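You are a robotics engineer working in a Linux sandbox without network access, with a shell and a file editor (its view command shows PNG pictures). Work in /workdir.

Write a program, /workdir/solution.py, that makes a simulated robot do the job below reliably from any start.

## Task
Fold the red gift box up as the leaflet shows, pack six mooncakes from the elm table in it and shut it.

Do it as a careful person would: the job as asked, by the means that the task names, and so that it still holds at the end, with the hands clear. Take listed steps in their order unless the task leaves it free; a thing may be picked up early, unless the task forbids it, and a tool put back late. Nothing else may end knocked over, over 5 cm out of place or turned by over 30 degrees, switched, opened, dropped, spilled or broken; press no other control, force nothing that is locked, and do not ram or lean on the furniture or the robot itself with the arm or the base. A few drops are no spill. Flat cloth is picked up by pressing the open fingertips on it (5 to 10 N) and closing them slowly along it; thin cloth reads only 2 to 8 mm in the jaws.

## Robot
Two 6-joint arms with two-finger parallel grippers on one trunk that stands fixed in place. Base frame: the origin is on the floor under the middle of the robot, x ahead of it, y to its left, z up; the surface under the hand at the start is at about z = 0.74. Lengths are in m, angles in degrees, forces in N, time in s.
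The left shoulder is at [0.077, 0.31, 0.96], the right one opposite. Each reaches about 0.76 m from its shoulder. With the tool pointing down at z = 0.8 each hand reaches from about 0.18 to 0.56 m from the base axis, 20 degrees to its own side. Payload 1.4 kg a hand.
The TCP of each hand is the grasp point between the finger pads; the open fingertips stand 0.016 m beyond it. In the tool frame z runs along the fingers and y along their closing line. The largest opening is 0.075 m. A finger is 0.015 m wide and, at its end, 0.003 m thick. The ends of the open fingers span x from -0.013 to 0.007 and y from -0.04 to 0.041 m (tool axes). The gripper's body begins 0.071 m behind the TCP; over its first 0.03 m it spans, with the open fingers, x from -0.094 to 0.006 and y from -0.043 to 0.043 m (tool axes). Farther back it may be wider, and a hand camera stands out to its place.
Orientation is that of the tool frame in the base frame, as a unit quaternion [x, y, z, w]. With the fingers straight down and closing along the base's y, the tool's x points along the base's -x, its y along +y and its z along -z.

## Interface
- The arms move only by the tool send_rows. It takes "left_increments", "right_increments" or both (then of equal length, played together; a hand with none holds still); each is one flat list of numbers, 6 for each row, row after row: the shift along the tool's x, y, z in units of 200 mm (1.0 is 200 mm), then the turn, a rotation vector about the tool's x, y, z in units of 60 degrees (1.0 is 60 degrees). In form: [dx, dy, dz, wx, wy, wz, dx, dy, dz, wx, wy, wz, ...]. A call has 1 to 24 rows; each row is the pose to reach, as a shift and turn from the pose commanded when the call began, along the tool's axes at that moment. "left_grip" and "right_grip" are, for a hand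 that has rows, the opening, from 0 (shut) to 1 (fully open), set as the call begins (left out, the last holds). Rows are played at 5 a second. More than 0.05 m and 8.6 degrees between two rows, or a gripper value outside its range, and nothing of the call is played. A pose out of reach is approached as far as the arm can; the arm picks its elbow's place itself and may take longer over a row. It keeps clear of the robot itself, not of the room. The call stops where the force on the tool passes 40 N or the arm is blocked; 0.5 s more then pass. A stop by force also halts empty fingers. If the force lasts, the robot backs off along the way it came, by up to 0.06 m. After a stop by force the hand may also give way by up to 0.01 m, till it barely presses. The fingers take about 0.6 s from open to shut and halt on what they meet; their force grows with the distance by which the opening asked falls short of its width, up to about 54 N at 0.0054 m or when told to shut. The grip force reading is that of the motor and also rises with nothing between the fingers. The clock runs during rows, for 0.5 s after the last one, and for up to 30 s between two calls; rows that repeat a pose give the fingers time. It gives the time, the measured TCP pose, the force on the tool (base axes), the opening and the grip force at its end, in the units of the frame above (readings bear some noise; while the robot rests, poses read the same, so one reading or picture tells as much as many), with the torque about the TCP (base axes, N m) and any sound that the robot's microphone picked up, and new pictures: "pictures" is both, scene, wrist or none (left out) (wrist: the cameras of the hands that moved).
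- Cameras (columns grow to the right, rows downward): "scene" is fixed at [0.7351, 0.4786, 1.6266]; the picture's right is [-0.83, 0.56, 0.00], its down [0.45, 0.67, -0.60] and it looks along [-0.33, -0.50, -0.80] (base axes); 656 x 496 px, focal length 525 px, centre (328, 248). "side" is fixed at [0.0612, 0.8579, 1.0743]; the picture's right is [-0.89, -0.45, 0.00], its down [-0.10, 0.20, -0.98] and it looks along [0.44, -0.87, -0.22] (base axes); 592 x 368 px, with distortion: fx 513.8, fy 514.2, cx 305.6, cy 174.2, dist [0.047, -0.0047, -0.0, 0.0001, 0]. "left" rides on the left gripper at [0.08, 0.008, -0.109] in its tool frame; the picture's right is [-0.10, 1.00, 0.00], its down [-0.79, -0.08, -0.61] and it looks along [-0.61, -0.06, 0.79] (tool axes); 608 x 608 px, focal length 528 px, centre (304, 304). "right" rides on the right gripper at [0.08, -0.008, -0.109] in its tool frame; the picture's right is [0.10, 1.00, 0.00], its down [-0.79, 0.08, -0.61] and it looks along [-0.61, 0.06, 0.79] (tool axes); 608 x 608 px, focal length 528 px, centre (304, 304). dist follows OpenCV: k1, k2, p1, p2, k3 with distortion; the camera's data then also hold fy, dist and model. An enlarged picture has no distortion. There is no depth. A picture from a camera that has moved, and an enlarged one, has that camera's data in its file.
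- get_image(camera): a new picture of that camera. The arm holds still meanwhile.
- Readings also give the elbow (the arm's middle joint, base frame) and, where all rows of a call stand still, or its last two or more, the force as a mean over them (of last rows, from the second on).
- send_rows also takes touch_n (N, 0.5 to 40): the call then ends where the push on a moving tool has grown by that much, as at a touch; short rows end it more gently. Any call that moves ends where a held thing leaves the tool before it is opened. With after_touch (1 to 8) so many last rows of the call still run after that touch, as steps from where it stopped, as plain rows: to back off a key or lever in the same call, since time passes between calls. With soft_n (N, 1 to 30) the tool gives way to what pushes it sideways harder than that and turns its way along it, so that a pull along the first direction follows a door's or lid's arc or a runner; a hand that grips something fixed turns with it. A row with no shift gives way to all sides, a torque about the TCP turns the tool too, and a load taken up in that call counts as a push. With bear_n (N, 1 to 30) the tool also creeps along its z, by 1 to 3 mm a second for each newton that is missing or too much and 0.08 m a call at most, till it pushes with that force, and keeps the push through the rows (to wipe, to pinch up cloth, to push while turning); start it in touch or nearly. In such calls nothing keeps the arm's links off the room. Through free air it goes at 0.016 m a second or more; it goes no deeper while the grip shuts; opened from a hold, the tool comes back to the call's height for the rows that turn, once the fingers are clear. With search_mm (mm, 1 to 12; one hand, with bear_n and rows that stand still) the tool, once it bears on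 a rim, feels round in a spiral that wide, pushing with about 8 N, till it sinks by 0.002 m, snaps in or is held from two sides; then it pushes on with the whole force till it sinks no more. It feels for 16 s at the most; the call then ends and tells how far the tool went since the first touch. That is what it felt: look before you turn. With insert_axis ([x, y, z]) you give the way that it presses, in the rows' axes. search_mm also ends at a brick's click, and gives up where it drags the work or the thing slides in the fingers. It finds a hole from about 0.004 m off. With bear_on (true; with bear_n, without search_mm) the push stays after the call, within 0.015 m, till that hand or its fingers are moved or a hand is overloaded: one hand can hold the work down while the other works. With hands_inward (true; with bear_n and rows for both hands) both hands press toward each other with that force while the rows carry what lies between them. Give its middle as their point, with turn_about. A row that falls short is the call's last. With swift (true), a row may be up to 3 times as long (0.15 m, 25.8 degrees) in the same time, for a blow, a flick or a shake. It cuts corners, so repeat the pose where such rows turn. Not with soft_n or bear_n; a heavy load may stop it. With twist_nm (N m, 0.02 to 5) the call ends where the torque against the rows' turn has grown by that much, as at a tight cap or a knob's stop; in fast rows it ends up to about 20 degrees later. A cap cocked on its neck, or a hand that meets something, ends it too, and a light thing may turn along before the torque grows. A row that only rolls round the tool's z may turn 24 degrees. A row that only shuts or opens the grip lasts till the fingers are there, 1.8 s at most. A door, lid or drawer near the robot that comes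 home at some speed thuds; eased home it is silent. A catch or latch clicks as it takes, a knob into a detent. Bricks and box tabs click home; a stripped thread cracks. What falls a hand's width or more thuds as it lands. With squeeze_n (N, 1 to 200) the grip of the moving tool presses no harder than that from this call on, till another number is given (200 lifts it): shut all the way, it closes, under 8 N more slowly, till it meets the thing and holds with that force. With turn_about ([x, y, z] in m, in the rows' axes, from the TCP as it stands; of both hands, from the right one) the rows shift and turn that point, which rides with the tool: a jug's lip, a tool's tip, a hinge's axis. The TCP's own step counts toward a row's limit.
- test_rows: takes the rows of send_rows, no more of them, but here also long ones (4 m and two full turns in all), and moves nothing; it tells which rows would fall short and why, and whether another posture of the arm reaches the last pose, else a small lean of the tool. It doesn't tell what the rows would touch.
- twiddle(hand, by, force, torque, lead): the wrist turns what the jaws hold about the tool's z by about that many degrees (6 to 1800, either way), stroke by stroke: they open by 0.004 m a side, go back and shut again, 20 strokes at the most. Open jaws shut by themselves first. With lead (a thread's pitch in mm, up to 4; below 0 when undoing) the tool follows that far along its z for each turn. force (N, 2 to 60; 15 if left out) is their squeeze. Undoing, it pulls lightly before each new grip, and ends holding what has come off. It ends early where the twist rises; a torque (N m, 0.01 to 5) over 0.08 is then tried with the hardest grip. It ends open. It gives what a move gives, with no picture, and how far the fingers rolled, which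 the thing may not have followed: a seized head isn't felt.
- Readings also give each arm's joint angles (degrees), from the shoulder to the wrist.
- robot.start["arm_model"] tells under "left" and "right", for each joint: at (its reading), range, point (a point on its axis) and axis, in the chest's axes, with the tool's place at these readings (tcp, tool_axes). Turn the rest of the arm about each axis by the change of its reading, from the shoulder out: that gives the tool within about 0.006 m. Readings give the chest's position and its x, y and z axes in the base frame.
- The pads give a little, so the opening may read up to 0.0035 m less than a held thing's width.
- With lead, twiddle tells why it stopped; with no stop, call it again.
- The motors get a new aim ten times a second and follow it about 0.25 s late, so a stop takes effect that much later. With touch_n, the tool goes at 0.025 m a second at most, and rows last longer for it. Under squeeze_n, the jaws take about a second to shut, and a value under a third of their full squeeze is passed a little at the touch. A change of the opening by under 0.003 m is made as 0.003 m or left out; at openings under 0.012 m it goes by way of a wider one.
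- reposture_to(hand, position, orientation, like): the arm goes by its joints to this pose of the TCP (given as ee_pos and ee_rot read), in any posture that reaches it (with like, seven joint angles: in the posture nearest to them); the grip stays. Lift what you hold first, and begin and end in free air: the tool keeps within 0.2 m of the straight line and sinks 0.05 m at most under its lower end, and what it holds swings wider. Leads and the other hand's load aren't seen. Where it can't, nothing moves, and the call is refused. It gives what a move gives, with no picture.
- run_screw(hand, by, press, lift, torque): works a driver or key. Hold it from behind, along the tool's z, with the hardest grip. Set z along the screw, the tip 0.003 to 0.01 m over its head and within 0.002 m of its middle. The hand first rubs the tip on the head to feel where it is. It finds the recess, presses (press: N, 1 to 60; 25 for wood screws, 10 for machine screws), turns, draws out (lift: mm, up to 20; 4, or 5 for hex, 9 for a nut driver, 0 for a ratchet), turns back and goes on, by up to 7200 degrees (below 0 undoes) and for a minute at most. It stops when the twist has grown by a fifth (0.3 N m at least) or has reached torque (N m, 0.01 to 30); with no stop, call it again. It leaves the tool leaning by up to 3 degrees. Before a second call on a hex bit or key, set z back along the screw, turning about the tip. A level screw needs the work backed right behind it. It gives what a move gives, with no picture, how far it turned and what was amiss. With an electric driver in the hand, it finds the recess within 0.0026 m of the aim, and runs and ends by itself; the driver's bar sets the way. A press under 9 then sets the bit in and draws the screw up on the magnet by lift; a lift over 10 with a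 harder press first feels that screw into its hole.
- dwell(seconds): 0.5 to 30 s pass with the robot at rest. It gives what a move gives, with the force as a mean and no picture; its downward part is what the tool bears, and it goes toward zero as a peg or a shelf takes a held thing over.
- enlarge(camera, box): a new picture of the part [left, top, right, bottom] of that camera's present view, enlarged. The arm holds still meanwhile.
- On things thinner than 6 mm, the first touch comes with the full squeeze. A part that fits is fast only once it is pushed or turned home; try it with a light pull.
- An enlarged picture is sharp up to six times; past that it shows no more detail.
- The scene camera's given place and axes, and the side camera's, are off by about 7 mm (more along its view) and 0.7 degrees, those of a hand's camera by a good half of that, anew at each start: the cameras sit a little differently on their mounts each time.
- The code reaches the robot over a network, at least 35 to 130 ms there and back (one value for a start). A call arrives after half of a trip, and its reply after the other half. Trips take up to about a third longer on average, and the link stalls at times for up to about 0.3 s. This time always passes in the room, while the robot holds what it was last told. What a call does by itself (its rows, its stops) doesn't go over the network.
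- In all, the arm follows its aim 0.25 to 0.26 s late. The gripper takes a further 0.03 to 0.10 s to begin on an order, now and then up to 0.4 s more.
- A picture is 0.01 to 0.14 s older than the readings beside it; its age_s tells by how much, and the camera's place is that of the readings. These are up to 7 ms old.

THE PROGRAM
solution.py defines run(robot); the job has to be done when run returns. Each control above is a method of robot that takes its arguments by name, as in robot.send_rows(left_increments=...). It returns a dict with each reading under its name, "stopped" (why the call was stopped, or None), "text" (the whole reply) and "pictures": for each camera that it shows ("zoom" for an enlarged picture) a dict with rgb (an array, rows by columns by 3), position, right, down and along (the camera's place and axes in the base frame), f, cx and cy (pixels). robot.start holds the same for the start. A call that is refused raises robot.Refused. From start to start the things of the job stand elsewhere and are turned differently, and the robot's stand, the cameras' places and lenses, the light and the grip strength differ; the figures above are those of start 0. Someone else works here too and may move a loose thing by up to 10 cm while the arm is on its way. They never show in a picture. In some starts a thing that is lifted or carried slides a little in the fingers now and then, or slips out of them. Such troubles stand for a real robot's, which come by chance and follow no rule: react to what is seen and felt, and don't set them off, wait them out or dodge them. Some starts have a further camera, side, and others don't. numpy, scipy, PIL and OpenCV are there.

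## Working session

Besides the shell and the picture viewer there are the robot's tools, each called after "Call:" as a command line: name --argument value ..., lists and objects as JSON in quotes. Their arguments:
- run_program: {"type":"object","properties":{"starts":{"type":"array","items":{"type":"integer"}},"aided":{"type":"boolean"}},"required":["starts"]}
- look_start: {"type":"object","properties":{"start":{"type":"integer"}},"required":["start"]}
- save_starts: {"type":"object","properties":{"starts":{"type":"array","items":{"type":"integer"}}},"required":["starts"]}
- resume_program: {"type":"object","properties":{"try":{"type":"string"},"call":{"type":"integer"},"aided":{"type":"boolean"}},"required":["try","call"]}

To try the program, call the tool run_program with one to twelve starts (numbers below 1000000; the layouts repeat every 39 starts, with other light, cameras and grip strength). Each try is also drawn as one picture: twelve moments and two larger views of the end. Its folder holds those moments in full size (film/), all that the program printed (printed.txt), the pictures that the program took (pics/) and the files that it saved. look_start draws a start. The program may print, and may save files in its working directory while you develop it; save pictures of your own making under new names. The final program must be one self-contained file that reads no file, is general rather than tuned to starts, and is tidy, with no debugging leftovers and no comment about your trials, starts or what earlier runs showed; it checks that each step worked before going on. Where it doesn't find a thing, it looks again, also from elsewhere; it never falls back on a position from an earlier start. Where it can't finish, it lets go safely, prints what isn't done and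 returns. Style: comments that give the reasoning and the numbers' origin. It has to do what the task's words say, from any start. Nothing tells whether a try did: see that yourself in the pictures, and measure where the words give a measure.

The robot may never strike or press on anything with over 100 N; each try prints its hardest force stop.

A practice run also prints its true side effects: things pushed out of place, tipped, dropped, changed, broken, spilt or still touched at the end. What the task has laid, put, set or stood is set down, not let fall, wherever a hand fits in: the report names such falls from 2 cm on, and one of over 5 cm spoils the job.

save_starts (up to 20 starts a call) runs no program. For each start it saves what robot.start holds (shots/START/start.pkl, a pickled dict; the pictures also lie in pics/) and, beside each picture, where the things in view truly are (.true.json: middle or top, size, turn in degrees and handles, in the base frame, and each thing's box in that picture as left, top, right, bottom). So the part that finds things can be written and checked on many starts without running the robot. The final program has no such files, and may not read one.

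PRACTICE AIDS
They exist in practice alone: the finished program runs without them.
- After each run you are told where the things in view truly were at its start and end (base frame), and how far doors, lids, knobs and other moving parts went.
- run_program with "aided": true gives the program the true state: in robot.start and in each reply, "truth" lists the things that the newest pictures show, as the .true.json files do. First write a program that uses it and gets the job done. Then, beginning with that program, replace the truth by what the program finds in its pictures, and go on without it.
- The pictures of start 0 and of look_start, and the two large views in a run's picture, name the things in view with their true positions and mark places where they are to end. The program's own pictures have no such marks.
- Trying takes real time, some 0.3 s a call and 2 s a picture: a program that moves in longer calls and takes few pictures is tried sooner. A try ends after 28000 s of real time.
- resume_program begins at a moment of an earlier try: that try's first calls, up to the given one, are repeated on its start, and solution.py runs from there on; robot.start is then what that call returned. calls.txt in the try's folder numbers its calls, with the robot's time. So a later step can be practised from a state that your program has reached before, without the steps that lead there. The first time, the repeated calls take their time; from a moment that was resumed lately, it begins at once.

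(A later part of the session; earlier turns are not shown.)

```bash
cd /workdir; sed -n 395,555p src/4_sight.py; cat dev/pack.py dev/cp.py dev/b.sh
```

```text
            for view, camera in zip(views, cameras):
                _, points, tangents, shown = card_edges(camera[:3, 3], motions, pick)
                value, weight = view.agreement(apply(inverse(camera), points), tangents @ camera[:3, :3],
                                               tolerance * (0.5 if len(which) == 1 else 1))
                total += ((value - 0.4) * weight * shown).sum(1)
            return total

        limits = np.array(list(group.values()))
        best = hunt(score, angles[which], limits.mean(1), np.ptp(limits, axis=1) / 2, (40, 300, 700)[len(which) - 1])
        self.x[self.part["folds"][which]] = np.radians(best)

    def follow(self, views):
        """Find the box and its creases again; gives the share of its edges that the pictures bear out."""
        best = None
        expected = self.x.copy(), self.P.copy()
        for way, angle, count in ((0.02, 8, 600), (0.13, 40, 8000)):
            self.x, self.P = (a.copy() for a in expected)
            self.box = self.seek_box(views, way, angle, count)
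            for _ in range(2):
                for group in self.GROUPS:
                    seen, due = (n[[NAMES.index(name) for name in group]] for n in self.support(views))
                    if any(map(self.doubt.get, group)) and (np.any(seen < 0.75 * due - 1) or due.sum() < 8):
                        self.seek_folds(views, group)
                before = self.x.copy()
                self.P = expected[1].copy()
                self.loosen(0.02, 1)
                self.refine(views)
                if abs(self.x - before)[self.part["box"][:2]].max() < 0.002:
                    break
            seen, due = self.support(views)
            share = seen.sum() / (due.sum() + 10)
            if best is None or share > best[0]:
                best = share, self.x, self.P
            if share > 0.55:
                break
        share, self.x, self.P = best
        self.doubt = {name: min(doubt, self.LEFT_ALONE) for name, doubt in self.doubt.items()}
        return share

    def adjust(self, view, way):
        """Learn from one picture whose camera may be off by so much; gives edge points seen and due."""
        before = self.x.copy(), self.P.copy()
        self.refine([view], (0.008, 0.004, 0.003, 0.002), self.seek_box([view], way, way * 200, int(way * 50000)))
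        seen, due = (n.sum() for n in self.support([view]))
        if seen < 0.5 * due:
            self.x, self.P = before
        return seen, due


# ------------------------------------------------------------------------------------------------
# The table from above: pictures are laid onto a level grid of cells.

CELL = 2 * MM
CELLS = np.stack(np.meshgrid(np.arange(0.1, 0.8, CELL), np.arange(-0.64, 0.52, CELL), indexing="ij"), -1)


def from_above(belief, view, height):
    """For each cell at a height: whether the picture shows it, its warmth over the wood's, and its redness."""
    pixels = view.project(belief.camera(view)[0], np.dstack([CELLS, np.full(CELLS.shape[:2], height)]))
    pixels = np.clip(pixels, -9, 9999).astype(np.float32)
    free, warm, red = (cv2.remap(image, pixels, None, cv2.INTER_LINEAR) for image in (view.free, view.warm, view.red))
    wood = view.warm[(view.red < 0.05) & (view.warm > 0.25) & (view.free > 0)]
    return free > 0, warm - (np.median(wood) if len(wood) > 500 else 0.55), red


def disc_mean(image, radius):
    reach = np.arange(-int(radius / CELL), int(radius / CELL) + 1) * CELL
    disc = (np.hypot(*np.meshgrid(reach, reach)) <= radius).astype(np.float32)
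    return cv2.filter2D(image.astype(np.float32), -1, disc / disc.sum())


def find_cakes(belief, view):
    """Cakes, and the cells where there is bare wood.

    A cake is warmer than the wood, and its warmth varies with its pattern. Seen aslant it is an
    oblong, but only the cells of its round base look like pastry both low down and high up.
    """
    (free, warm, red), (free_low, warm_low, red_low) = (from_above(belief, view, TABLE + h * CAKE_HEIGHT) for h in (0.85, 0.2))
    free &= free_low
    pastry = free & (np.minimum(warm, warm_low) > 0.17) & (np.maximum(red, red_low) < RED)
    inner, outer = disc_mean(pastry, 20 * MM), disc_mean(pastry, 40 * MM)
    mottled = disc_mean(abs(warm - cv2.GaussianBlur(warm, (0, 0), 3)) * pastry, 20 * MM)
    likeness = cv2.GaussianBlur(inner - 0.5 * outer, (0, 0), 1)
    peaks = ((likeness == ndimage.maximum_filter(likeness, 17)) & (inner > 0.72) & (inner - outer > 0.3)
             & (mottled > 0.045) & (disc_mean(free, 28 * MM) > 0.95))
    cakes, points = [], CELLS[pastry]
    for cake in CELLS[peaks]:
        for _ in range(3):
            cake = points[length(points - cake) < 28 * MM].mean(0)
        if all(length(cake - other) > 35 * MM for other in cakes):
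            cakes.append(cake)
    bare = disc_mean(free & (abs(warm) < 0.17) & (red < RED / 2), 18 * MM) > 0.9
    return [np.append(cake, TABLE + CAKE_HEIGHT) for cake in cakes], bare


def cell_of(point):
    return tuple(np.clip(np.rint((point[:2] - CELLS[0, 0]) / CELL).astype(int), 0, np.array(CELLS.shape[:2]) - 1))


def in_tray(point):
    return abs(point[0]) < 95 * MM and abs(point[1]) < 72 * MM


class Room:
    """The table's near edge, its right end (a wall stands there), the leaflet, and the cakes.

    Loose cakes are kept in the base frame and packed ones in the box frame, by the middles of their tops.
    """

    NARROWEST = -0.43  # the right arm's foot needs so much room, so the wall is no nearer

    def __init__(self):
        self.edge, self.end, self.leaflet = 0.15, self.NARROWEST, np.array([[1.0, 0, TABLE]])
        self.loose, self.packed = [], []

    def all_cakes(self, box):
        return np.reshape(self.loose + [apply(box, cake) for cake in self.packed], (-1, 3))

    def margin(self, centres):
        """For each pose of an arm, its margin from the wall with its sill and from the leaflet."""
        centres, radii = centres[:, COARSE], RADII[COARSE]
        wall = centres[..., 1] - self.end - 0.015 * (centres[..., 2] > 0.95)
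        leaflet = cdist(centres.reshape(-1, 3), self.leaflet).min(1).reshape(wall.shape) - 0.005
        return (np.minimum(wall, leaflet) - radii).min(1) / 0.02

    def survey(self, belief, views):
        """Nothing makes a cell look like the table but the table, so one picture's word is enough."""
        seen = table = np.zeros(CELLS.shape[:2], bool)
        for view in views:
            free, warm, _ = from_above(belief, view, TABLE)
            seen, table = seen | free, table | (free & (warm > -0.25))
        (x, y), (box_x, box_y) = np.moveaxis(CELLS, -1, 0), belief.box[:2, 3]

        def border(values, where, start):
            """Coming from a start on the table, the last value at which the table shows."""
            lines = np.unique(values[where & (values <= start)])[::-2]
            shown = np.array([table[line].sum() > 0.5 * seen[line].sum() > 5
                              for line in (where & (values == value) for value in lines)])
            return lines[ndimage.binary_opening(shown, np.ones(6))].min(initial=start)

        self.edge = border(x, abs(y - box_y) < 0.25, box_x)
        self.end = min(border(y, abs(x - self.edge - 0.15) < 0.12, box_y), self.NARROWEST)
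        standing = disc_mean(seen & ~table & (x > self.edge + 0.25) & (y > self.end + 0.04), 14 * MM) > 0.9
        standing = disc_mean(standing, 12 * MM) > 0.001
        # The leaflet leans back from its foot, and rises by less than 1.5 in 1.
        depth = np.cumsum(standing, 0) * CELL
        face = np.dstack([CELLS, TABLE + 1.5 * depth])[::5, ::7][(standing & (depth < 0.13))[::5, ::7]]
        self.leaflet = face if len(face) else self.leaflet

    def notice(self, belief, view):
        """Cakes in a picture replace those known near them, unless seen at a low angle; on bare wood there are none."""
        (found, bare), eye = find_cakes(belief, view), belief.camera(view)[0][:3, 3]
        found = [cake for cake in found if cake[0] > self.edge + 0.015 and self.end < cake[1] < 0.42
                 and not in_tray(apply(inverse(belief.box), cake))]
        known = [cake for cake in self.loose if not bare[cell_of(cake)]]
        steep = [cake for cake in found if unit(eye - cake)[2] > 0.55]
        self.loose = []
        for cake in steep + known + found:
            if all(length(cake - other) > 44 * MM for other in self.loose):
                self.loose.append(cake)
        return found
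# pack-only dry run: python3 dev/pack.py 34 12 [-v]
import sys
_a=sys.argv; sys.argv=[_a[0]]+[a for a in _a if a=='-v']
exec(open('/workdir/dev/mock.py').read().replace("if __name__=='__main__':","if False:")); sys.argv=_a
def prepack(n):
    r=Fake(n); c=Cell(r); c.calibrate()
    c.belief.expect({**LOCKED,'back':12,'lid':15,'flap':71,**{(k,s):86 for k in ('wing','back ear') for s in (NEAR,FAR)}}); c.clicks=2
    costs=length((PLACES-FoldFlap.place)/[0.4,0.5,200])+3*np.maximum(c.room.edge+0.105-PLACES[:,0],0)
    for k in np.argsort(costs):
        if clear_way(c,on_table(*PLACES[k])): c.belief.box=on_table(*PLACES[k]); break
    return c
if __name__=='__main__':
  for n in [int(a) for a in sys.argv[1:] if a[0]!='-']:
    print('==',n,end=' '); C0=time.process_time(); LOG.clear(); c=prepack(n); c.look()
    print('   at',c.belief.box[:2,3],round(yaw_of(c.belief.box)%360),[k[:2].round(2).tolist() for k in c.room.loose])
    for _ in range(14):
        t=next_task(c)
        if not isinstance(t,Pack): break
        try: advance(c,t)
        except Trouble as e: print('   T',t.name,e)
        c.look()
    print('  ',' '.join('%s:%.1f'%(short(a).replace('cake ','c'),b) for a,b in LOG),'sim %.0f cpu %.0f'%(c.robot.t,time.process_time()-C0),flush=True)
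# offline cell from a checkpoint: c=cell_at('093_start30',376)
import sys
_a=sys.argv; sys.argv=[_a[0]]
_src=open('/workdir/dev/mock.py').read().replace("if __name__=='__main__':","if False:")
exec(_src); sys.argv=_a
def cell_at(run,n):
    cp=pickle.load(open(f'/workdir/runs/{run}/cp/{n}.pkl','rb')); start=cp['start']
    c=Cell.__new__(Cell); r=Fake.__new__(Fake); r.start=start; r.t=r.calls=r.pics=0; c.robot=r
    chest=pose(np.transpose(start["chest axes"]),start["chest position"])
    c.hands={s:Hand(s,Chain(start["arm_model"][s],chest),start) for s in SIDES}
    for s in SIDES: vars(c.hands[s]).update(cp['hands'][s])
    r.T={s:c.hands[s].read.copy() for s in SIDES}; r.w={s:c.hands[s].width for s in SIDES}
    c.belief,c.room=Belief(),Room(); c.belief.x,c.belief.P=cp['x'],cp['P']; vars(c.belief).update(cp.get('belief',{})); vars(c.room).update(cp['room']); vars(c).update(cp['rest']); c.scene=View(cp['scene'],c.hands,'scene')
    return c
#!/bin/bash
# dev build: b.sh LIMIT [python assignments...]   e.g. b.sh 3000 'CHEAT=1' 'RESUME="/workdir/runs/x/cp/50.pkl"' 'STOP=lambda s,d:d.steps>=2'
cd /workdir; { echo "LIMIT=$1; CHEAT=0; RESUME=None; STOP=None; AFTER_RESUME=None"; shift; for a in "$@"; do echo "$a"; done; } > /tmp/limit.py
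dev/mk.sh src/[1-7]_*.py /tmp/limit.py dev/dog.py dev/harness.py
```

```bash
cd /workdir; cat dev/mock.py dev/harness.py dev/ed.py; cat /tmp/t3.py
```

```text
# kinematic dry run: python3 dev/mock.py 3 5 7 [-v]
exec(open('/workdir/dev/base.py').read())
VERB='-v' in sys.argv
class Fake:
    class Refused(Exception): pass
    def __init__(s,n):
        s.start=pickle.load(open(f'/workdir/shots/{n}/start.pkl','rb'))
        s.T={k:pose(Rotation.from_quat(s.start[k+'_ee_rot']).as_matrix(),s.start[k+'_ee_pos']) for k in SIDES}
        s.w={k:.075 for k in SIDES}; s.t=0; s.calls=0; s.pics=0
        s.things=[t for f in glob.glob(f'/workdir/shots/{n}/pics/*.true.json') for t in json.load(open(f))['things']]
    def reply(s):
        r={'stopped':None,'time':s.t}
        for k in SIDES:
            r[k+'_ee_pos']=s.T[k][:3,3].tolist(); r[k+'_ee_rot']=Rotation.from_matrix(s.T[k][:3,:3]).as_quat().tolist(); r[k+'_width']=s.w[k]; r[k+'_joint angles']=s.start[k+'_joint angles']
        s.calls+=1
        if s.calls>3000: raise SystemExit('too many calls')
        return r
    def send_rows(s,**a):
        ns=set()
        for k in SIDES:
            if k+'_grip' in a:
                assert k+'_increments' in a, 'grip without rows'
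                assert 0<=a[k+'_grip']<=1
                s.w[k]=a[k+'_grip']*.075
            if k+'_increments' in a:
                R=np.reshape(a[k+'_increments'],(-1,6)); ns.add(len(R)); assert 1<=len(R)<=24 and np.isfinite(R).all()
                Ts=pose(Rotation.from_rotvec(R[:,3:]*np.radians(60)).as_matrix(),R[:,:3]*.2)
                st=inverse(np.concatenate([[np.eye(4)],Ts[:-1]]))@Ts
                d,an=length(st[:,:3,3]).max(),np.degrees(length(rotvec(st))).max()
                if d>.05 or an>8.6: print('   !!! ROW LIMIT',d,an)
                s.T[k]=s.T[k]@Ts[-1]
        assert len(ns)==1
        s.t+=ns.pop()*.2+.6
        return s.reply()
    def dwell(s,seconds): s.t+=seconds; return s.reply()
def m_cal(c):
    r=c.robot; b=next(t for t in r.things if t['name']=='red gift box')
    c.belief.box=on_table(*b['centre'][:2],b['yaw'])
    views=[c.belief.admit(View(r.start['pictures'][n],c.hands,n)) for n in ('scene',*SIDES)]
    c.room.survey(c.belief,views)
    for t in r.things:
        if t['name']=='mooncake':
            p=np.array([*t['centre'][:2],TABLE+CAKE_HEIGHT])
            if all(length(p-o)>.02 for o in c.room.loose): c.room.loose.append(p)
    print('box',b['centre'][:2],b['yaw']%360,'edge %.2f end %.2f'%(c.room.edge,c.room.end),'leaflet x %.2f'%c.room.leaflet[:,0].min(),len(c.room.loose),'cakes')
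    m_look(c)
def m_look(c,*a,**k):
    lookouts = {side: c.lookouts(side) for side in sorted(SIDES, key=lambda side: -c.tip(side)[2, 3])}
    c.travel({side: keys[0] for side, keys in lookouts.items()}); c.robot.pics+=3
def m_glance(c,side,*a,**k): c.robot.pics+=1
Cell.calibrate,Cell.look,Cell.glance=m_cal,m_look,m_glance
Cell.check_grip=lambda *a,**k:None
Cell.picture=lambda c,n:None
_admit=Belief.admit
Belief.admit=lambda b,v: v and _admit(b,v)
Room.notice=lambda r,b,v:list(r.loose)
Belief.discover=lambda b,v:1
_lk=LockFront.do
def lk(s,*a):
    try: _lk(s,*a)
    except Trouble as e:
        if 'click' not in str(e): raise
    s.cell.clicks=2
LockFront.do=lk
_both=Cell.both
def both(c,keys,*a,**k):
    _both(c,keys,*a,**k)
    for side in keys:
        q=c.joints(side,Batch(keys[side][-1:],c.belief.folds),c.belief.box)[0][0]
        c.robot.true=getattr(c.robot,'true',{}); c.robot.true[side]=(c.robot.T[side].copy(),q); c.hands[side].q=q
Cell.both=both
_upd=Hand.update
def cls(c):
    for s in c.__subclasses__(): yield s; yield from cls(s)
LOG=[]
def wrap(C):
    f=C.__dict__.get('do')
    if not f: return
    def do(s,way,aid):
        t=s.cell.robot.t
        w=way[1] if isinstance(s,Pack) else way
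        sc=min(w.score,aid.score if aid else 9)
        LOG.append((s.name,getattr(s,'planned',sc)))
        if VERB: print('  %-22s %5.2f'%(s.name,getattr(s,'planned',sc)),w.side,w.how,'%.2f'%w.score,aid and (aid.how,round(aid.score,2)),'t=%.0f cpu=%.1f'%(t,time.process_time()-C0), ('-> %s %.0f'%(s.goal[:2,3],yaw_of(s.goal)%360)) if hasattr(s,'goal') else '')
        return f(s,way,aid)
    C.do=do
for C in list(cls(Task)): wrap(C)
def wrapplan(C):
    f=C.__dict__['plan']
    def plan(s,box,*a,**k):
        r=f(s,box,*a,**k)
        if np.allclose(box,s.cell.belief.box): s.planned=r[0]
        return r
    C.plan=plan
for C in [Task]+list(cls(Task)):
    if 'plan' in C.__dict__: wrapplan(C)
def short(n): return n if isinstance(n,str) else ''.join(w[0] for w in n[0].split())+'NF'[n[1]<0]
if __name__=='__main__':
  for n in [int(a) for a in sys.argv[1:] if a[0]!='-']:
    print('==',n,end=' '); C0=time.process_time(); LOG.clear()
    r=Fake(n); run(r)
    print('  ',' '.join('%s:%.1f'%(short(a).replace('cake ','c'),b) if b<.45 else short(a).replace('cake ','c') for a,b in LOG))
    print('   sim %.0f s, %d calls, %d pics, cpu %.0f'%(r.t,r.calls,r.pics,time.process_time()-C0),flush=True)
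# ---- dev harness (appended after src). Needs LIMIT, CHEAT, RESUME, STOP from /tmp/limit.py
import pickle, time, os, traceback, sys
np.set_printoptions(precision=1,suppress=True,linewidth=220)
TRUE={'front wall':'front','wall top':'rim','inner wall':'inner','back wall':'back','lid':'lid','lid flap':'flap'}
for _w,_s in (('right',NEAR),('left',FAR)):
    for _a,_b in (('side','side'),('front ear','front ear'),('back ear','back ear'),('lid wing','wing')): TRUE[_w+' '+_a]=(_b,_s)
def sn(n): return n.replace('cake ','c') if isinstance(n,str) else ''.join(w[0] for w in n[0].split())+'NF'[n[1]<0]
AB={n:(n[:2] if isinstance(n,str) else sn(n)) for n in CREASES}
class Dv: n=0; t=0; now={}; fresh={}; box=None; tilt=0; cakes=[]; views=[]; t0=time.time(); shown={}; task=''; steps=0
_out=open('out.txt','w'); _log=open('calls.log','w')
def say(*a):
    s=' '.join(map(str,a)).replace('np.float64','')
    print(s,file=_out,flush=True); print('## '+s,file=_log,flush=True)
_print=print
def take_truth(r):
    Dv.fresh={}
    for t in r.get('truth') or []:
        if t['name']=='red gift box': Dv.box=on_table(*t['centre'][:2],t['yaw']); Dv.tilt=t.get('tilt',0)
        if 'now' in t and t['name'][13:] in TRUE: Dv.fresh[TRUE[t['name'][13:]]]=t['now']
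    Dv.now.update(Dv.fresh)
    if r.get('truth'): Dv.cakes=[t['centre'] for t in r['truth'] if t['name']=='mooncake']
def fs(f): return ' '.join('%s%.0f'%(AB[n],f[n]) for n in CREASES if abs(f.get(n,0))>1.5)
_call=Cell.call
def call(c,name,**a):
    Dv.n+=1
    try: r=_call(c,name,**a)
    except Trouble as e: say('   REFUSED',Dv.n,e); raise
    Dv.t=r.get('time',Dv.t); take_truth(r); Dv.last=r
    if name=='send_rows':
        L=[]
        for s in SIDES:
            if s+'_increments' in a:
                T=c.tip(s); L.append('%s[%d] %s w%.0f F%s'%(s[0],len(a[s+'_increments'])//6,(T[:3,3]*1000).round(),c.hands[s].width*1000,(np.array(r[s+'_ft_force'])@c.belief.box[:3,:3]).round()))
        ch={n:v for n,v in Dv.fresh.items() if abs(v-Dv.shown.get(n,0))>1.5}; Dv.shown.update(ch)
        bx=''
        if Dv.box is not None:
            D=inverse(c.belief.box)@Dv.box; bx='B(%.0f,%.0f,%.0f%s)'%(D[0,3]*1000,D[1,3]*1000,yaw_of(D),' t%d'%Dv.tilt if Dv.tilt else '')
        print(Dv.n,'%.0f'%Dv.t,*L,bx,' '.join('%s%.0f'%(AB[n],v) for n,v in ch.items()),r['stopped'] or '',r.get('heard') or '',file=_log,flush=True)
        short=[v for k,v in r.items() if 'out of reach' in k]
        if r['stopped'] or short or r.get('heard'): say('   call',Dv.n,(r['stopped'] or '')[:110],str(short)[:170] if short else '',r.get('heard') or '')
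    else: print(Dv.n,'%.0f'%Dv.t,name,a if name!='enlarge' else '',fs(Dv.fresh) if name=='dwell' else '',file=_log,flush=True)
    return r
Cell.call=call
_vinit=View.__init__
def vinit(v,picture,hands,name):
    _vinit(v,picture,hands,name); v.raw=dict(call=Dv.n,name=name,picture={k:x for k,x in picture.items() if k!='rgb'},hands={s:dict(read=h.read,q=h.q,width=h.width) for s,h in hands.items()},truth=dict(box=Dv.box,fresh=dict(Dv.fresh),now=dict(Dv.now),cakes=Dv.cakes))
    Dv.views.append(v)
View.__init__=vinit
def record(kind,c,before):
    os.makedirs('rec',exist_ok=True)
    pickle.dump(dict(kind=kind,task=Dv.task,before=before,after=(c.belief.x,c.belief.P),room=dict(vars(c.room)),start=Dv.start,views=[dict(v.raw,png=cv2.imencode('.png',v.rgb,[cv2.IMWRITE_PNG_COMPRESSION,1])[1]) for v in Dv.views]),open('rec/%04d_%s.pkl'%(Dv.n,kind),'wb')); Dv.views=[]
def compare(c,fresh):
    if Dv.box is None: return '',False
    D=inverse(Dv.box)@c.belief.box; f=c.belief.folds
    bad={n:f[n]-v for n,v in fresh.items() if abs(f[n]-v)>4}
    return 'err(%.0f,%.0f,%.1f) '%(D[0,3]*1000,D[1,3]*1000,yaw_of(D))+' '.join('%s%+.0f'%(AB[n],v) for n,v in bad.items()), length(D[:2,3])>.02 or abs(yaw_of(D))>5 or any(abs(v)>12 for v in bad.values())
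def checkpoint(c):
    os.makedirs('cp',exist_ok=True)
    pickle.dump(dict(n=Dv.n,x=c.belief.x,P=c.belief.P,belief=dict(vars(c.belief)),room=dict(vars(c.room)),hands={s:{k:v for k,v in vars(h).items() if k!='chain'} for s,h in c.hands.items()},
        rest={k:v for k,v in vars(c).items() if k not in ('robot','hands','belief','room','scene')},start=Dv.start,scene=Dv.scene,now=Dv.now),open('cp/%d.pkl'%Dv.n,'wb'))
def watched(name):
    f=getattr(Cell,name)
    def g(c,*a,**k):
        before=c.belief.x.copy(),c.belief.P.copy(); Dv.views=[]; t=time.process_time(); err=None
        try: res=f(c,*a,**k)
        except Trouble as e: err=e
        fresh={}
        for v in Dv.views: fresh.update(v.raw['truth']['fresh'])
        nv=len(Dv.views); record(name,c,before); text,bad=compare(c,fresh)
        if name!='glance' and Dv.box is not None:
            stale={n:v for n,v in Dv.now.items() if n not in fresh and abs(c.belief.folds[n]-v)>12}
            if stale: text+=' STALE? '+' '.join('%s=%.0f'%(AB[n],c.belief.folds[n]) for n in stale); bad=True; fresh.update(stale)
        if name=='glance':
            print('## glance',a,text,err or '',file=_log,flush=True)
        else:
            say('  %s@%d t=%.0f v%d %.1fs'%(name,Dv.n,Dv.t,nv,time.process_time()-t),'B(%.3f,%.3f,%.0f)'%(*c.belief.box[:2,3],yaw_of(c.belief.box)%360),fs(Dv.now if Dv.box is not None else c.belief.folds),'|',text,'VISION FAIL' if bad or err else '', 'cakes %d+%d'%(len(c.room.loose),len(c.room.packed)))
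            if CHEAT and (bad or err) and Dv.box is not None:
                c.belief.box=Dv.box; c.belief.expect(fresh); err=None; res=None
            if not err: checkpoint(c)
        if err: raise err
        return res
    setattr(Cell,name,g)
for _n in ('look','glance','calibrate'): watched(_n)
def _subs(c):
    for s in c.__subclasses__(): yield s; yield from _subs(s)
def _wrapdo(C):
    f=C.__dict__['do']
    def do(s,way,aid):
        Dv.task=s.name; w=way if isinstance(way,Way) else way[1]
        if STOP and STOP(s,Dv): say('STOP before',s.name); raise SystemExit
        Dv.steps+=1
        say('%s@%d'%(sn(s.name),Dv.n),'%.2f'%getattr(s,'planned',9),w.side,w.how,aid.how if aid else '',('-> (%.2f,%.2f,%.0f)'%(*s.goal[:2,3],yaw_of(s.goal)%360)) if hasattr(s,'goal') else '','[real %.0f cpu %.0f]'%(time.time()-Dv.t0,time.process_time()))
        try: return f(s,way,aid)
        except Trouble as e: say('  TROUBLE@%d'%Dv.n,str(e)[:160],'in',[fr.name+':%d'%fr.lineno for fr in traceback.extract_tb(e.__traceback__)][1:4]); raise
    C.do=do
def _wrapplan(C):
    f=C.__dict__['plan']
    def plan(s,box,*a,**k):
        r=f(s,box,*a,**k)
        if np.allclose(box,s.cell.belief.box): s.planned=r[0]
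        return r
    C.plan=plan
for _C in [Task]+list(_subs(Task)):
    if 'do' in _C.__dict__: _wrapdo(_C)
    if 'plan' in _C.__dict__: _wrapplan(_C)
_init=Cell.__init__
def cinit(c,robot):
    if not RESUME:
        Dv.start={k:v for k,v in robot.start.items() if k not in ('pictures','truth','text')}; Dv.scene=robot.start['pictures']['scene']; take_truth(robot.start)
        return _init(c,robot)
    def far(f):
        hs=pickle.load(open(f,'rb'))['hands']; return sum(length(hs[s]['read'][:3,3]-robot.start[s+'_ee_pos']) for s in SIDES)
    cp=pickle.load(open(min(__import__('glob').glob('/workdir/runs/%s*/cp/*.pkl'%RESUME[0] if RESUME[1] is None else '/workdir/runs/%s*/cp/%s.pkl'%RESUME),key=far),'rb')); Dv.n,Dv.start,Dv.scene,Dv.now=cp['n'],cp['start'],cp['scene'],cp['now']; start=cp['start']; c.robot=robot
    chest=pose(np.transpose(start["chest axes"]),start["chest position"])
    c.hands={s:Hand(s,Chain(start["arm_model"][s],chest),start) for s in SIDES}
    for s in SIDES: vars(c.hands[s]).update(cp['hands'][s])
    c.belief,c.room=Belief(),Room(); c.belief.x,c.belief.P=cp['x'],cp['P']; vars(c.belief).update(cp.get('belief',{})); vars(c.room).update(cp['room']); vars(c).update(cp['rest']); c.scene=View(cp['scene'],c.hands,'scene')
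    Cell.calibrate=lambda c:None
    if AFTER_RESUME: AFTER_RESUME(c)
Cell.__init__=cinit
_run=run
def run(robot):
    try: _run(robot); say('END')
    except SystemExit: pass
    except Exception: say(traceback.format_exc()); raise
    finally: say('[sim %.0f calls %d real %.0f cpu %.0f rss %d]'%(Dv.t,Dv.n,time.time()-Dv.t0,time.process_time(),__import__('resource').getrusage(0).ru_maxrss//1024))
import glob
def sub(f,a,b,n=1):
    f=glob.glob('/workdir/src/%s*'%f)[0] if len(str(f))==1 else f
    s=open(f).read(); assert s.count(a)==n,(f,s.count(a),a); open(f,'w').write(s.replace(a,b))
def between(f,a,b,new):
    "replace from the start of a up to (not including) b"
    f=glob.glob('/workdir/src/%s*'%f)[0] if len(str(f))==1 else f
    s=open(f).read(); assert s.count(a)==1,(f,s.count(a),a); i=s.index(a); j=s.index(b,i+1) if b else len(s); open(f,'w').write(s[:i]+new+s[j:])
exec(open('/workdir/dev/replay.py').read().replace("if __name__=='__main__':","if False:"))
for run,lo in (('092_start0',400),('093_start30',440)):
  for f in sorted(glob.glob(f'/workdir/runs/{run}/rec/*look*')):
    n=int(f.split('/')[-1][:4])
    if n<lo or (run[2]=='3' and n>470): continue
    d,views,b0,b,room=load(f); tc=[apply(inverse(b.box),np.array(k))[:2]*1000 for k in views[-1].raw['truth']['cakes']]
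    print(run,n,d['task'],len(room.packed),'truth in box',[k.round().tolist() for k in tc if abs(k).max()<120])
    for v in views:
        x=b.x.copy(),b.P.copy(); b.admit(v); b.x,b.P=x
        free,warm,red=from_above(b,v,TABLE+CARD+CAKE_HEIGHT); p=disc_mean(free&(warm>.17)&(red<RED),16*MM); fr=disc_mean(free,16*MM); rr=disc_mean(free&(red>RED),16*MM)
        fc=[apply(inverse(b.box),k)[:2]*1000 for k in find_cakes(b,v)[0]]
        print('    ',' '.join('%.1f/%.1f/%.1f'%tuple(a[cell_of(apply(b.box,s))] for a in (p,rr,fr)) for s in SPOTS),[k.round().tolist() for k in fc if abs(k).max()<120])
```

```bash
cd /workdir; cat /tmp/mock_a.txt | cut -c1-260; cat /tmp/lay.py
```

```text
== 0 box [0.502, 0.014] 146.0 edge 0.26 end -0.53 leaflet x 0.65 6 cakes
   RaiseSides sN Carry sF Carry beN beF feN feF CreaseRim RollFront LockFront LiftLid Carry wF Carry wN Carry flap c1 c2 c3 c4 c5 c6 ShutLid:0.3 PressLid
   sim 770 s, 323 calls, 117 pics, cpu 45
== 1 box [0.494, 0.066] 203.0 edge 0.31 end -0.43 leaflet x 0.78 6 cakes
('back ear', -1): no way is free
('back ear', -1): no way is free
('back ear', -1): no way is free
('back ear', -1): no way is free
('back ear', -1): no way is free
Not done: ('back ear', -1) doesn't work out.
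   RaiseSides Carry sN sF beN
   sim 157 s, 63 calls, 40 pics, cpu 20
== 2 box [0.461, -0.022] 195.0 edge 0.27 end -0.53 leaflet x 0.66 6 cakes
   Drag RaiseSides Carry sN Carry sF beN beF feN feF CreaseRim RollFront LockFront LiftLid Carry wF:0.4 Carry wN Carry flap c1 c2 c3 c4 c5 c6 ShutLid:0.3 PressLid
   sim 786 s, 328 calls, 121 pics, cpu 60
== 3 box [0.36, -0.035] 192.0 edge 0.15 end -0.54 leaflet x 0.52 6 cakes
RaiseSides: no way is free
RaiseSides: no way is free
RaiseSides: no way is free
RaiseSides: no way is free
RaiseSides: no way is free
Not done: RaiseSides doesn't work out.
   
   sim 3 s, 1 calls, 18 pics, cpu 30
== 4 box [0.331, -0.004] 210.0 edge 0.17 end -0.52 leaflet x 0.53 6 cakes
   Drag:0.3 RaiseSides:0.3 Carry sN Carry sF beN beF Carry feN feF CreaseRim Carry RollFront LockFront LiftLid Carry wF Carry wN:0.4 flap c1 c2 c3 c4 c5 c6 Carry ShutLid:0.4 PressLid
   sim 825 s, 345 calls, 129 pics, cpu 79
== 5 box [0.489, 0.034] 177.0 edge 0.31 end -0.46 leaflet x 0.74 6 cakes
   Drag RaiseSides Carry sN Carry sF Carry beN Carry beF feN feF CreaseRim RollFront LockFront LiftLid Carry wF Carry wN Carry flap c1 c2 c3 c4 c5 c6 ShutLid:0.3 PressLid
   sim 810 s, 342 calls, 129 pics, cpu 50
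== 6 box [0.43, 0.036] 190.0 edge 0.26 end -0.51 leaflet x 0.72 6 cakes
   Drag RaiseSides Carry sN Carry sF beN beF feN feF CreaseRim RollFront LockFront LiftLid Carry wF Carry wN Carry flap c1 c2 c3 c4 c5 c6 ShutLid:0.3 PressLid
   sim 790 s, 328 calls, 121 pics, cpu 55
== 7 box [0.37, -0.085] 154.0 edge 0.20 end -0.58 leaflet x 0.61 6 cakes
   RaiseSides:0.3 sN Carry sF Carry beN:-0.1 beF feN feF CreaseRim Carry RollFront LockFront LiftLid Carry wF:0.4 Carry wN flap c1 c2 c3 c4 c5 c6 Carry ShutLid:0.4 PressLid
   sim 784 s, 330 calls, 121 pics, cpu 62
== 8 box [0.482, 0.062] 169.0 edge 0.31 end -0.46 leaflet x 0.70 6 cakes
   Drag RaiseSides Carry sN Carry sF Carry beN Carry beF feN feF CreaseRim RollFront LockFront LiftLid Carry wF:0.4 Carry wN Carry flap c1 c2 c3 c4 c5:0.2 c6:-0.1 ShutLid:0.3 PressLid
   sim 809 s, 344 calls, 129 pics, cpu 58
== 9 box [0.477, 0.024] 179.0 edge 0.26 end -0.47 leaflet x 0.67 6 cakes
   Drag RaiseSides Carry sN Carry sF Carry beN Carry beF feN feF CreaseRim RollFront LockFront LiftLid Carry wF:0.4 Carry wN Carry flap c1 c2 c3 c4 c5 c6 ShutLid:0.3 PressLid
   sim 813 s, 343 calls, 129 pics, cpu 61
== 10 box [0.489, 0.051] 187.0 edge 0.26 end -0.50 leaflet x 0.66 6 cakes
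   RaiseSides Carry sN Carry sF Carry beN Carry beF feN feF CreaseRim RollFront LockFront LiftLid Carry wF Carry wN Carry flap c1 c2 c3 c4 c5 c6 ShutLid:0.3 PressLid
   sim 806 s, 338 calls, 125 pics, cpu 64
== 11 box [0.477, 0.005] 157.0 edge 0.30 end -0.52 leaflet x 0.70 6 cakes
   RaiseSides sN Carry sF Carry beN beF feN feF CreaseRim RollFront LockFront LiftLid Carry wF:0.4 Carry wN Carry flap c1 c2 c3 c4 c5 c6:0.1 ShutLid:0.3 PressLid
   sim 774 s, 323 calls, 117 pics, cpu 46
== 12 box [0.515, 0.106] 152.0 edge 0.35 end -0.43 leaflet x 0.77 6 cakes
   RaiseSides sN Carry sF beN Carry Carry beF:0.4 Carry feN Carry feF CreaseRim RollFront LockFront LiftLid Carry wF:0.4 Carry wN Carry flap c1 c2 c3 c4 c5 c6:-0.4 Carry ShutLid:0.3 PressLid
   sim 818 s, 352 calls, 133 pics, cpu 63
== 13 box [0.387, 0.036] 153.0 edge 0.21 end -0.49 leaflet x 0.61 6 cakes
   Drag RaiseSides:0.4 sN sF Carry beN Carry beF feN feF CreaseRim RollFront LockFront Carry LiftLid Carry wF Carry wN Carry flap c1 c2 c3 c4 c5 c6:0.1 ShutLid:0.3 PressLid
   sim 808 s, 337 calls, 125 pics, cpu 76
== 14 box [0.503, 0.068] 170.0 edge 0.27 end -0.49 leaflet x 0.66 6 cakes
   Drag RaiseSides Carry sN Carry sF Carry beN Carry beF feN feF CreaseRim RollFront LockFront LiftLid Carry wF:0.4 Carry wN Carry flap c1 c2 c3 c4 c5 c6 ShutLid:0.3 PressLid
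   sim 817 s, 343 calls, 129 pics, cpu 65
== 15 box [0.428, -0.104] 146.0 edge 0.26 end -0.59 leaflet x 0.69 6 cakes
   RaiseSides sN Carry sF Carry beN beF feN feF CreaseRim RollFront LockFront LiftLid Carry wF Carry wN flap c1 c2 c3 c4 c5 c6 Carry ShutLid:0.4 PressLid
   sim 782 s, 324 calls, 117 pics, cpu 45
== 16 box [0.449, 0.01] 182.0 edge 0.26 end -0.43 leaflet x 0.64 6 cakes
   RaiseSides Carry sN Carry sF beN beF feN feF CreaseRim RollFront LockFront LiftLid Carry wF:0.4 Carry wN Carry flap c1 c2 c3 c4 c5 c6 ShutLid:0.3 PressLid
   sim 767 s, 327 calls, 117 pics, cpu 46
== 17 box [0.432, 0.096] 183.0 edge 0.26 end -0.43 leaflet x 0.67 6 cakes
   Drag RaiseSides Carry sN Carry sF Carry beN Carry beF feN feF CreaseRim RollFront LockFront LiftLid Carry wF:0.4 Carry wN Carry flap c1 c2 c3 c4 c5 c6:0.4 ShutLid:0.3 PressLid
   sim 812 s, 345 calls, 129 pics, cpu 71
== 18 box [0.445, 0.029] 150.0 edge 0.25 end -0.50 leaflet x 0.70 6 cakes
   RaiseSides sN Carry sF beN beF feN feF CreaseRim RollFront LockFront LiftLid Carry wF Carry wN Carry flap c1 c2 c3 c4 c5 c6:0.4 ShutLid:0.3 PressLid
   sim 764 s, 316 calls, 113 pics, cpu 42
== 19 box [0.465, 0.111] 160.0 edge 0.23 end -0.43 leaflet x 0.68 6 cakes
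   Drag RaiseSides Carry sN sF Carry beN Carry beF feN feF CreaseRim RollFront LockFront LiftLid Carry wF Carry wN Carry flap c1 c2 c3 c4 c5 c6 ShutLid:0.3 PressLid
   sim 778 s, 336 calls, 125 pics, cpu 69
== 20 box [0.531, 0.03] 147.0 edge 0.27 end -0.43 leaflet x 0.70 6 cakes
   RaiseSides sN Carry sF Carry beN Carry beF:0.3 Carry feN feF CreaseRim RollFront LockFront Carry LiftLid Carry wF Carry wN Carry flap c1 c2 c3 c4 c5 c6:0.4 ShutLid:0.3 PressLid
   sim 819 s, 344 calls, 129 pics, cpu 63
== 21 box [0.465, 0.026] 207.0 edge 0.28 end -0.46 leaflet x 0.68 6 cakes
   RaiseSides sN sF beN Carry beF feN feF CreaseRim RollFront LockFront LiftLid Carry wF:0.4 Carry wN Carry flap c1 c2 c3 c4 c5 c6 ShutLid:0.3 PressLid
   sim 767 s, 319 calls, 113 pics, cpu 43
== 22 box [0.468, 0.003] 204.0 edge 0.27 end -0.43 leaflet x 0.72 6 cakes
('back ear', -1): no way is free
('back ear', -1): no way is free
('back ear', -1): no way is free
('back ear', -1): no way is free
('back ear', -1): no way is free
Not done: ('back ear', -1) doesn't work out.
   RaiseSides sN sF beN
   sim 147 s, 56 calls, 36 pics, cpu 22
== 23 box [0.395, 0.015] 182.0 edge 0.22 end -0.44 leaflet x 0.60 6 cakes
   Drag RaiseSides Carry sN Carry sF beN beF feN feF CreaseRim RollFront LockFront LiftLid Carry wF Carry wN Carry flap c1 c2 c3 c4 c5 c6 ShutLid:0.3 PressLid
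   sim 780 s, 330 calls, 121 pics, cpu 60
== 24 box [0.481, -0.014] 181.0 edge 0.30 end -0.53 leaflet x 0.71 6 cakes
   Drag RaiseSides Carry sN Carry sF Carry beN beF feN feF CreaseRim RollFront LockFront LiftLid Carry wF Carry wN Carry flap c1 c2 c3 c4 c5 c6:0.4 ShutLid:0.3 PressLid
   sim 796 s, 335 calls, 125 pics, cpu 59
== 25 box [0.469, 0.035] 146.0 edge 0.26 end -0.47 leaflet x 0.69 6 cakes
   RaiseSides sN sF Carry beN beF feN feF CreaseRim RollFront LockFront LiftLid Carry wF Carry wN Carry flap c1 c2 c3 c4 c5 c6 ShutLid:0.3 PressLid
   sim 764 s, 316 calls, 113 pics, cpu 51
== 26 box [0.404, -0.036] 175.0 edge 0.26 end -0.53 leaflet x 0.69 6 cakes
   Drag RaiseSides Carry sN Carry sF beN beF feN feF CreaseRim Carry RollFront LockFront LiftLid Carry wF:0.4 Carry wN Carry flap c1 c2 c3 c4 c5 c6:0.4 ShutLid:0.3 PressLid
   sim 803 s, 335 calls, 125 pics, cpu 65
== 27 box [0.49, 0.047] 194.0 edge 0.26 end -0.43 leaflet x 0.67 6 cakes
('back ear', -1): no way is free
('back ear', -1): no way is free
('back ear', -1): no way is free
('back ear', -1): no way is free
('back ear', -1): no way is free
Not done: ('back ear', -1) doesn't work out.
   RaiseSides Carry sN sF beN
   sim 152 s, 62 calls, 40 pics, cpu 25
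== 28 box [0.421, -0.016] 186.0 edge 0.22 end -0.51 leaflet x 0.67 6 cakes
   RaiseSides Carry sN sF Carry beN beF feN feF CreaseRim RollFront LockFront LiftLid Carry wF:0.4 Carry wN Carry flap c1 c2 c3 c4 c5 c6 ShutLid:0.3 PressLid
   sim 771 s, 323 calls, 117 pics, cpu 48
== 29 box [0.413, -0.005] 156.0 edge 0.26 end -0.51 leaflet x 0.69 6 cakes
   Drag RaiseSides sN Carry sF Carry beN beF Carry feN feF CreaseRim RollFront LockFront LiftLid Carry wF:0.4 Carry wN Carry flap c1 c2 c3 c4 c5 c6 ShutLid:0.3 PressLid
   sim 802 s, 335 calls, 125 pics, cpu 63
== 30 box [0.402, -0.026] 150.0 edge 0.20 end -0.52 leaflet x 0.58 6 cakes
   Drag RaiseSides sN sF beN:0.3 Carry beF feN feF CreaseRim RollFront LockFront LiftLid Carry wF:0.4 Carry wN Carry flap c1 c2 c3 c4 c5 c6 ShutLid:0.3 PressLid
   sim 766 s, 320 calls, 117 pics, cpu 64
== 31 box [0.428, 0.052] 197.0 edge 0.25 end -0.48 leaflet x 0.63 6 cakes
   RaiseSides sN sF beN Carry beF feN feF CreaseRim RollFront LockFront LiftLid Carry wF:0.4 Carry wN Carry flap c1 c2 c3 c4 c5 c6 ShutLid:0.3 PressLid
   sim 763 s, 316 calls, 113 pics, cpu 43
== 32 box [0.422, 0.037] 181.0 edge 0.27 end -0.44 leaflet x 0.69 6 cakes
   Drag RaiseSides Carry sN Carry sF Carry beN Carry beF feN feF CreaseRim RollFront LockFront LiftLid Carry wF Carry wN Carry flap c1 c2 c3 c4 c5 c6:0.4 ShutLid:0.3 PressLid
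   sim 809 s, 344 calls, 129 pics, cpu 59
== 33 box [0.413, -0.03] 152.0 edge 0.22 end -0.52 leaflet x 0.68 6 cakes
   Drag RaiseSides sN Carry sF Carry beN beF feN feF CreaseRim Carry RollFront LockFront LiftLid Carry wF:0.4 Carry wN Carry flap c1 c2 c3 c4 c5 c6 ShutLid:0.3 PressLid
   sim 803 s, 336 calls, 125 pics, cpu 55
== 34 box [0.401, 0.068] 192.0 edge 0.18 end -0.48 leaflet x 0.55 6 cakes
   Drag RaiseSides:0.1 sN sF Carry beN Carry beF Carry feN feF CreaseRim RollFront LockFront LiftLid Carry wF:0.4 Carry wN Carry flap c1 c2 c3 c4 c5:0.4 c6:-0.5 ShutLid:0.3 PressLid
   sim 800 s, 338 calls, 125 pics, cpu 58
== 35 box [0.393, -0.033] 178.0 edge 0.22 end -0.50 leaflet x 0.48 6 cakes
   Drag RaiseSides Carry sN sF Carry beN beF feN feF CreaseRim Carry RollFront LockFront LiftLid Carry wF:0.4 Carry wN Carry flap c1 c2 c3 c4 c5 c6 ShutLid:0.3 PressLid
   sim 804 s, 337 calls, 125 pics, cpu 50
== 36 box [0.538, 0.086] 196.0 edge 0.30 end -0.44 leaflet x 0.73 6 cakes
   Drag RaiseSides Carry sN sF Carry beN Carry beF feN feF CreaseRim RollFront LockFront LiftLid Carry wF Carry wN Carry flap c1 c2 c3 c4 c5 c6:0.1 ShutLid:0.3 PressLid
   sim 800 s, 338 calls, 125 pics, cpu 71
== 37 box [0.417, 0.031] 203.0 edge 0.21 end -0.52 leaflet x 0.59 6 cakes
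   Drag RaiseSides Carry sN Carry sF Carry beN Carry beF feN feF CreaseRim RollFront LockFront Carry LiftLid Carry wF Carry wN Carry flap c1 c2 c3 c4 c5 c6 ShutLid:0.3 PressLid
   sim 833 s, 352 calls, 133 pics, cpu 56
== 38 box [0.367, 0.003] 187.0 edge 0.21 end -0.49 leaflet x 0.63 6 cakes
   Drag RaiseSides Carry sN Carry sF Carry beN beF feN feF CreaseRim RollFront LockFront LiftLid Carry wF:0.4 Carry wN Carry flap c1 c2 c3 c4 c5 c6 ShutLid:0.3 PressLid
   sim 806 s, 337 calls, 125 pics, cpu 61
import sys; args=sys.argv[1:]; sys.argv=sys.argv[:1]
__name__='x'
exec(open('/workdir/dev/mock.py').read())
def top(c,title='',extra=()):
    S=700; img=np.full((int(.72*S),int(1.1*S),3),235,np.uint8)
    def px(p): return (int((.5-p[1])*S),int((.85-p[0])*S))
    cv2.rectangle(img,px((.85,.5)),px((c.room.edge,c.room.end)),(150,200,220),-1)
    for p in c.room.leaflet: cv2.circle(img,px(p),2,(90,90,90),-1)
    for B,col in [(c.belief.box,(0,0,200))]+[(e,(0,150,0)) for e in extra]:
        M=B@fold(np.degrees(c.belief['folds']))
        for k,n in enumerate(NAMES):
            o=PANELS[n][3]; P=apply(M[k],np.c_[o,0*o[:,0]]); cv2.polylines(img,[np.array([px(p) for p in P])],True,col,1)
    for p in c.room.loose: cv2.circle(img,px(p),int(.024*S),(0,90,160),-1)
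    for s in (1,-1): cv2.circle(img,px((.14,.3*s)),6,(0,0,0),-1)
    cv2.putText(img,title,(10,25),0,.8,(0,0,0),2); return img
if args:
    imgs=[]
    for n in args:
        c=Cell(Fake(int(n))); c.calibrate(); imgs.append(top(c,n))
    imgs+=[0*imgs[0]]*(-len(imgs)%2)
    cv2.imwrite('/workdir/view/a.png',np.vstack([np.hstack(imgs[k:k+2]) for k in range(0,len(imgs),2)]))
```

```bash
cd /workdir; python3 /tmp/lay.py 1 22 27 3 7 34
```

```text
box [0.494, 0.066] 203.0 edge 0.31 end -0.43 leaflet x 0.78 6 cakes
box [0.468, 0.003] 204.0 edge 0.27 end -0.43 leaflet x 0.72 6 cakes
box [0.49, 0.047] 194.0 edge 0.26 end -0.43 leaflet x 0.67 6 cakes
box [0.36, -0.035] 192.0 edge 0.15 end -0.54 leaflet x 0.52 6 cakes
box [0.37, -0.085] 154.0 edge 0.20 end -0.58 leaflet x 0.61 6 cakes
box [0.401, 0.068] 192.0 edge 0.18 end -0.48 leaflet x 0.55 6 cakes
```

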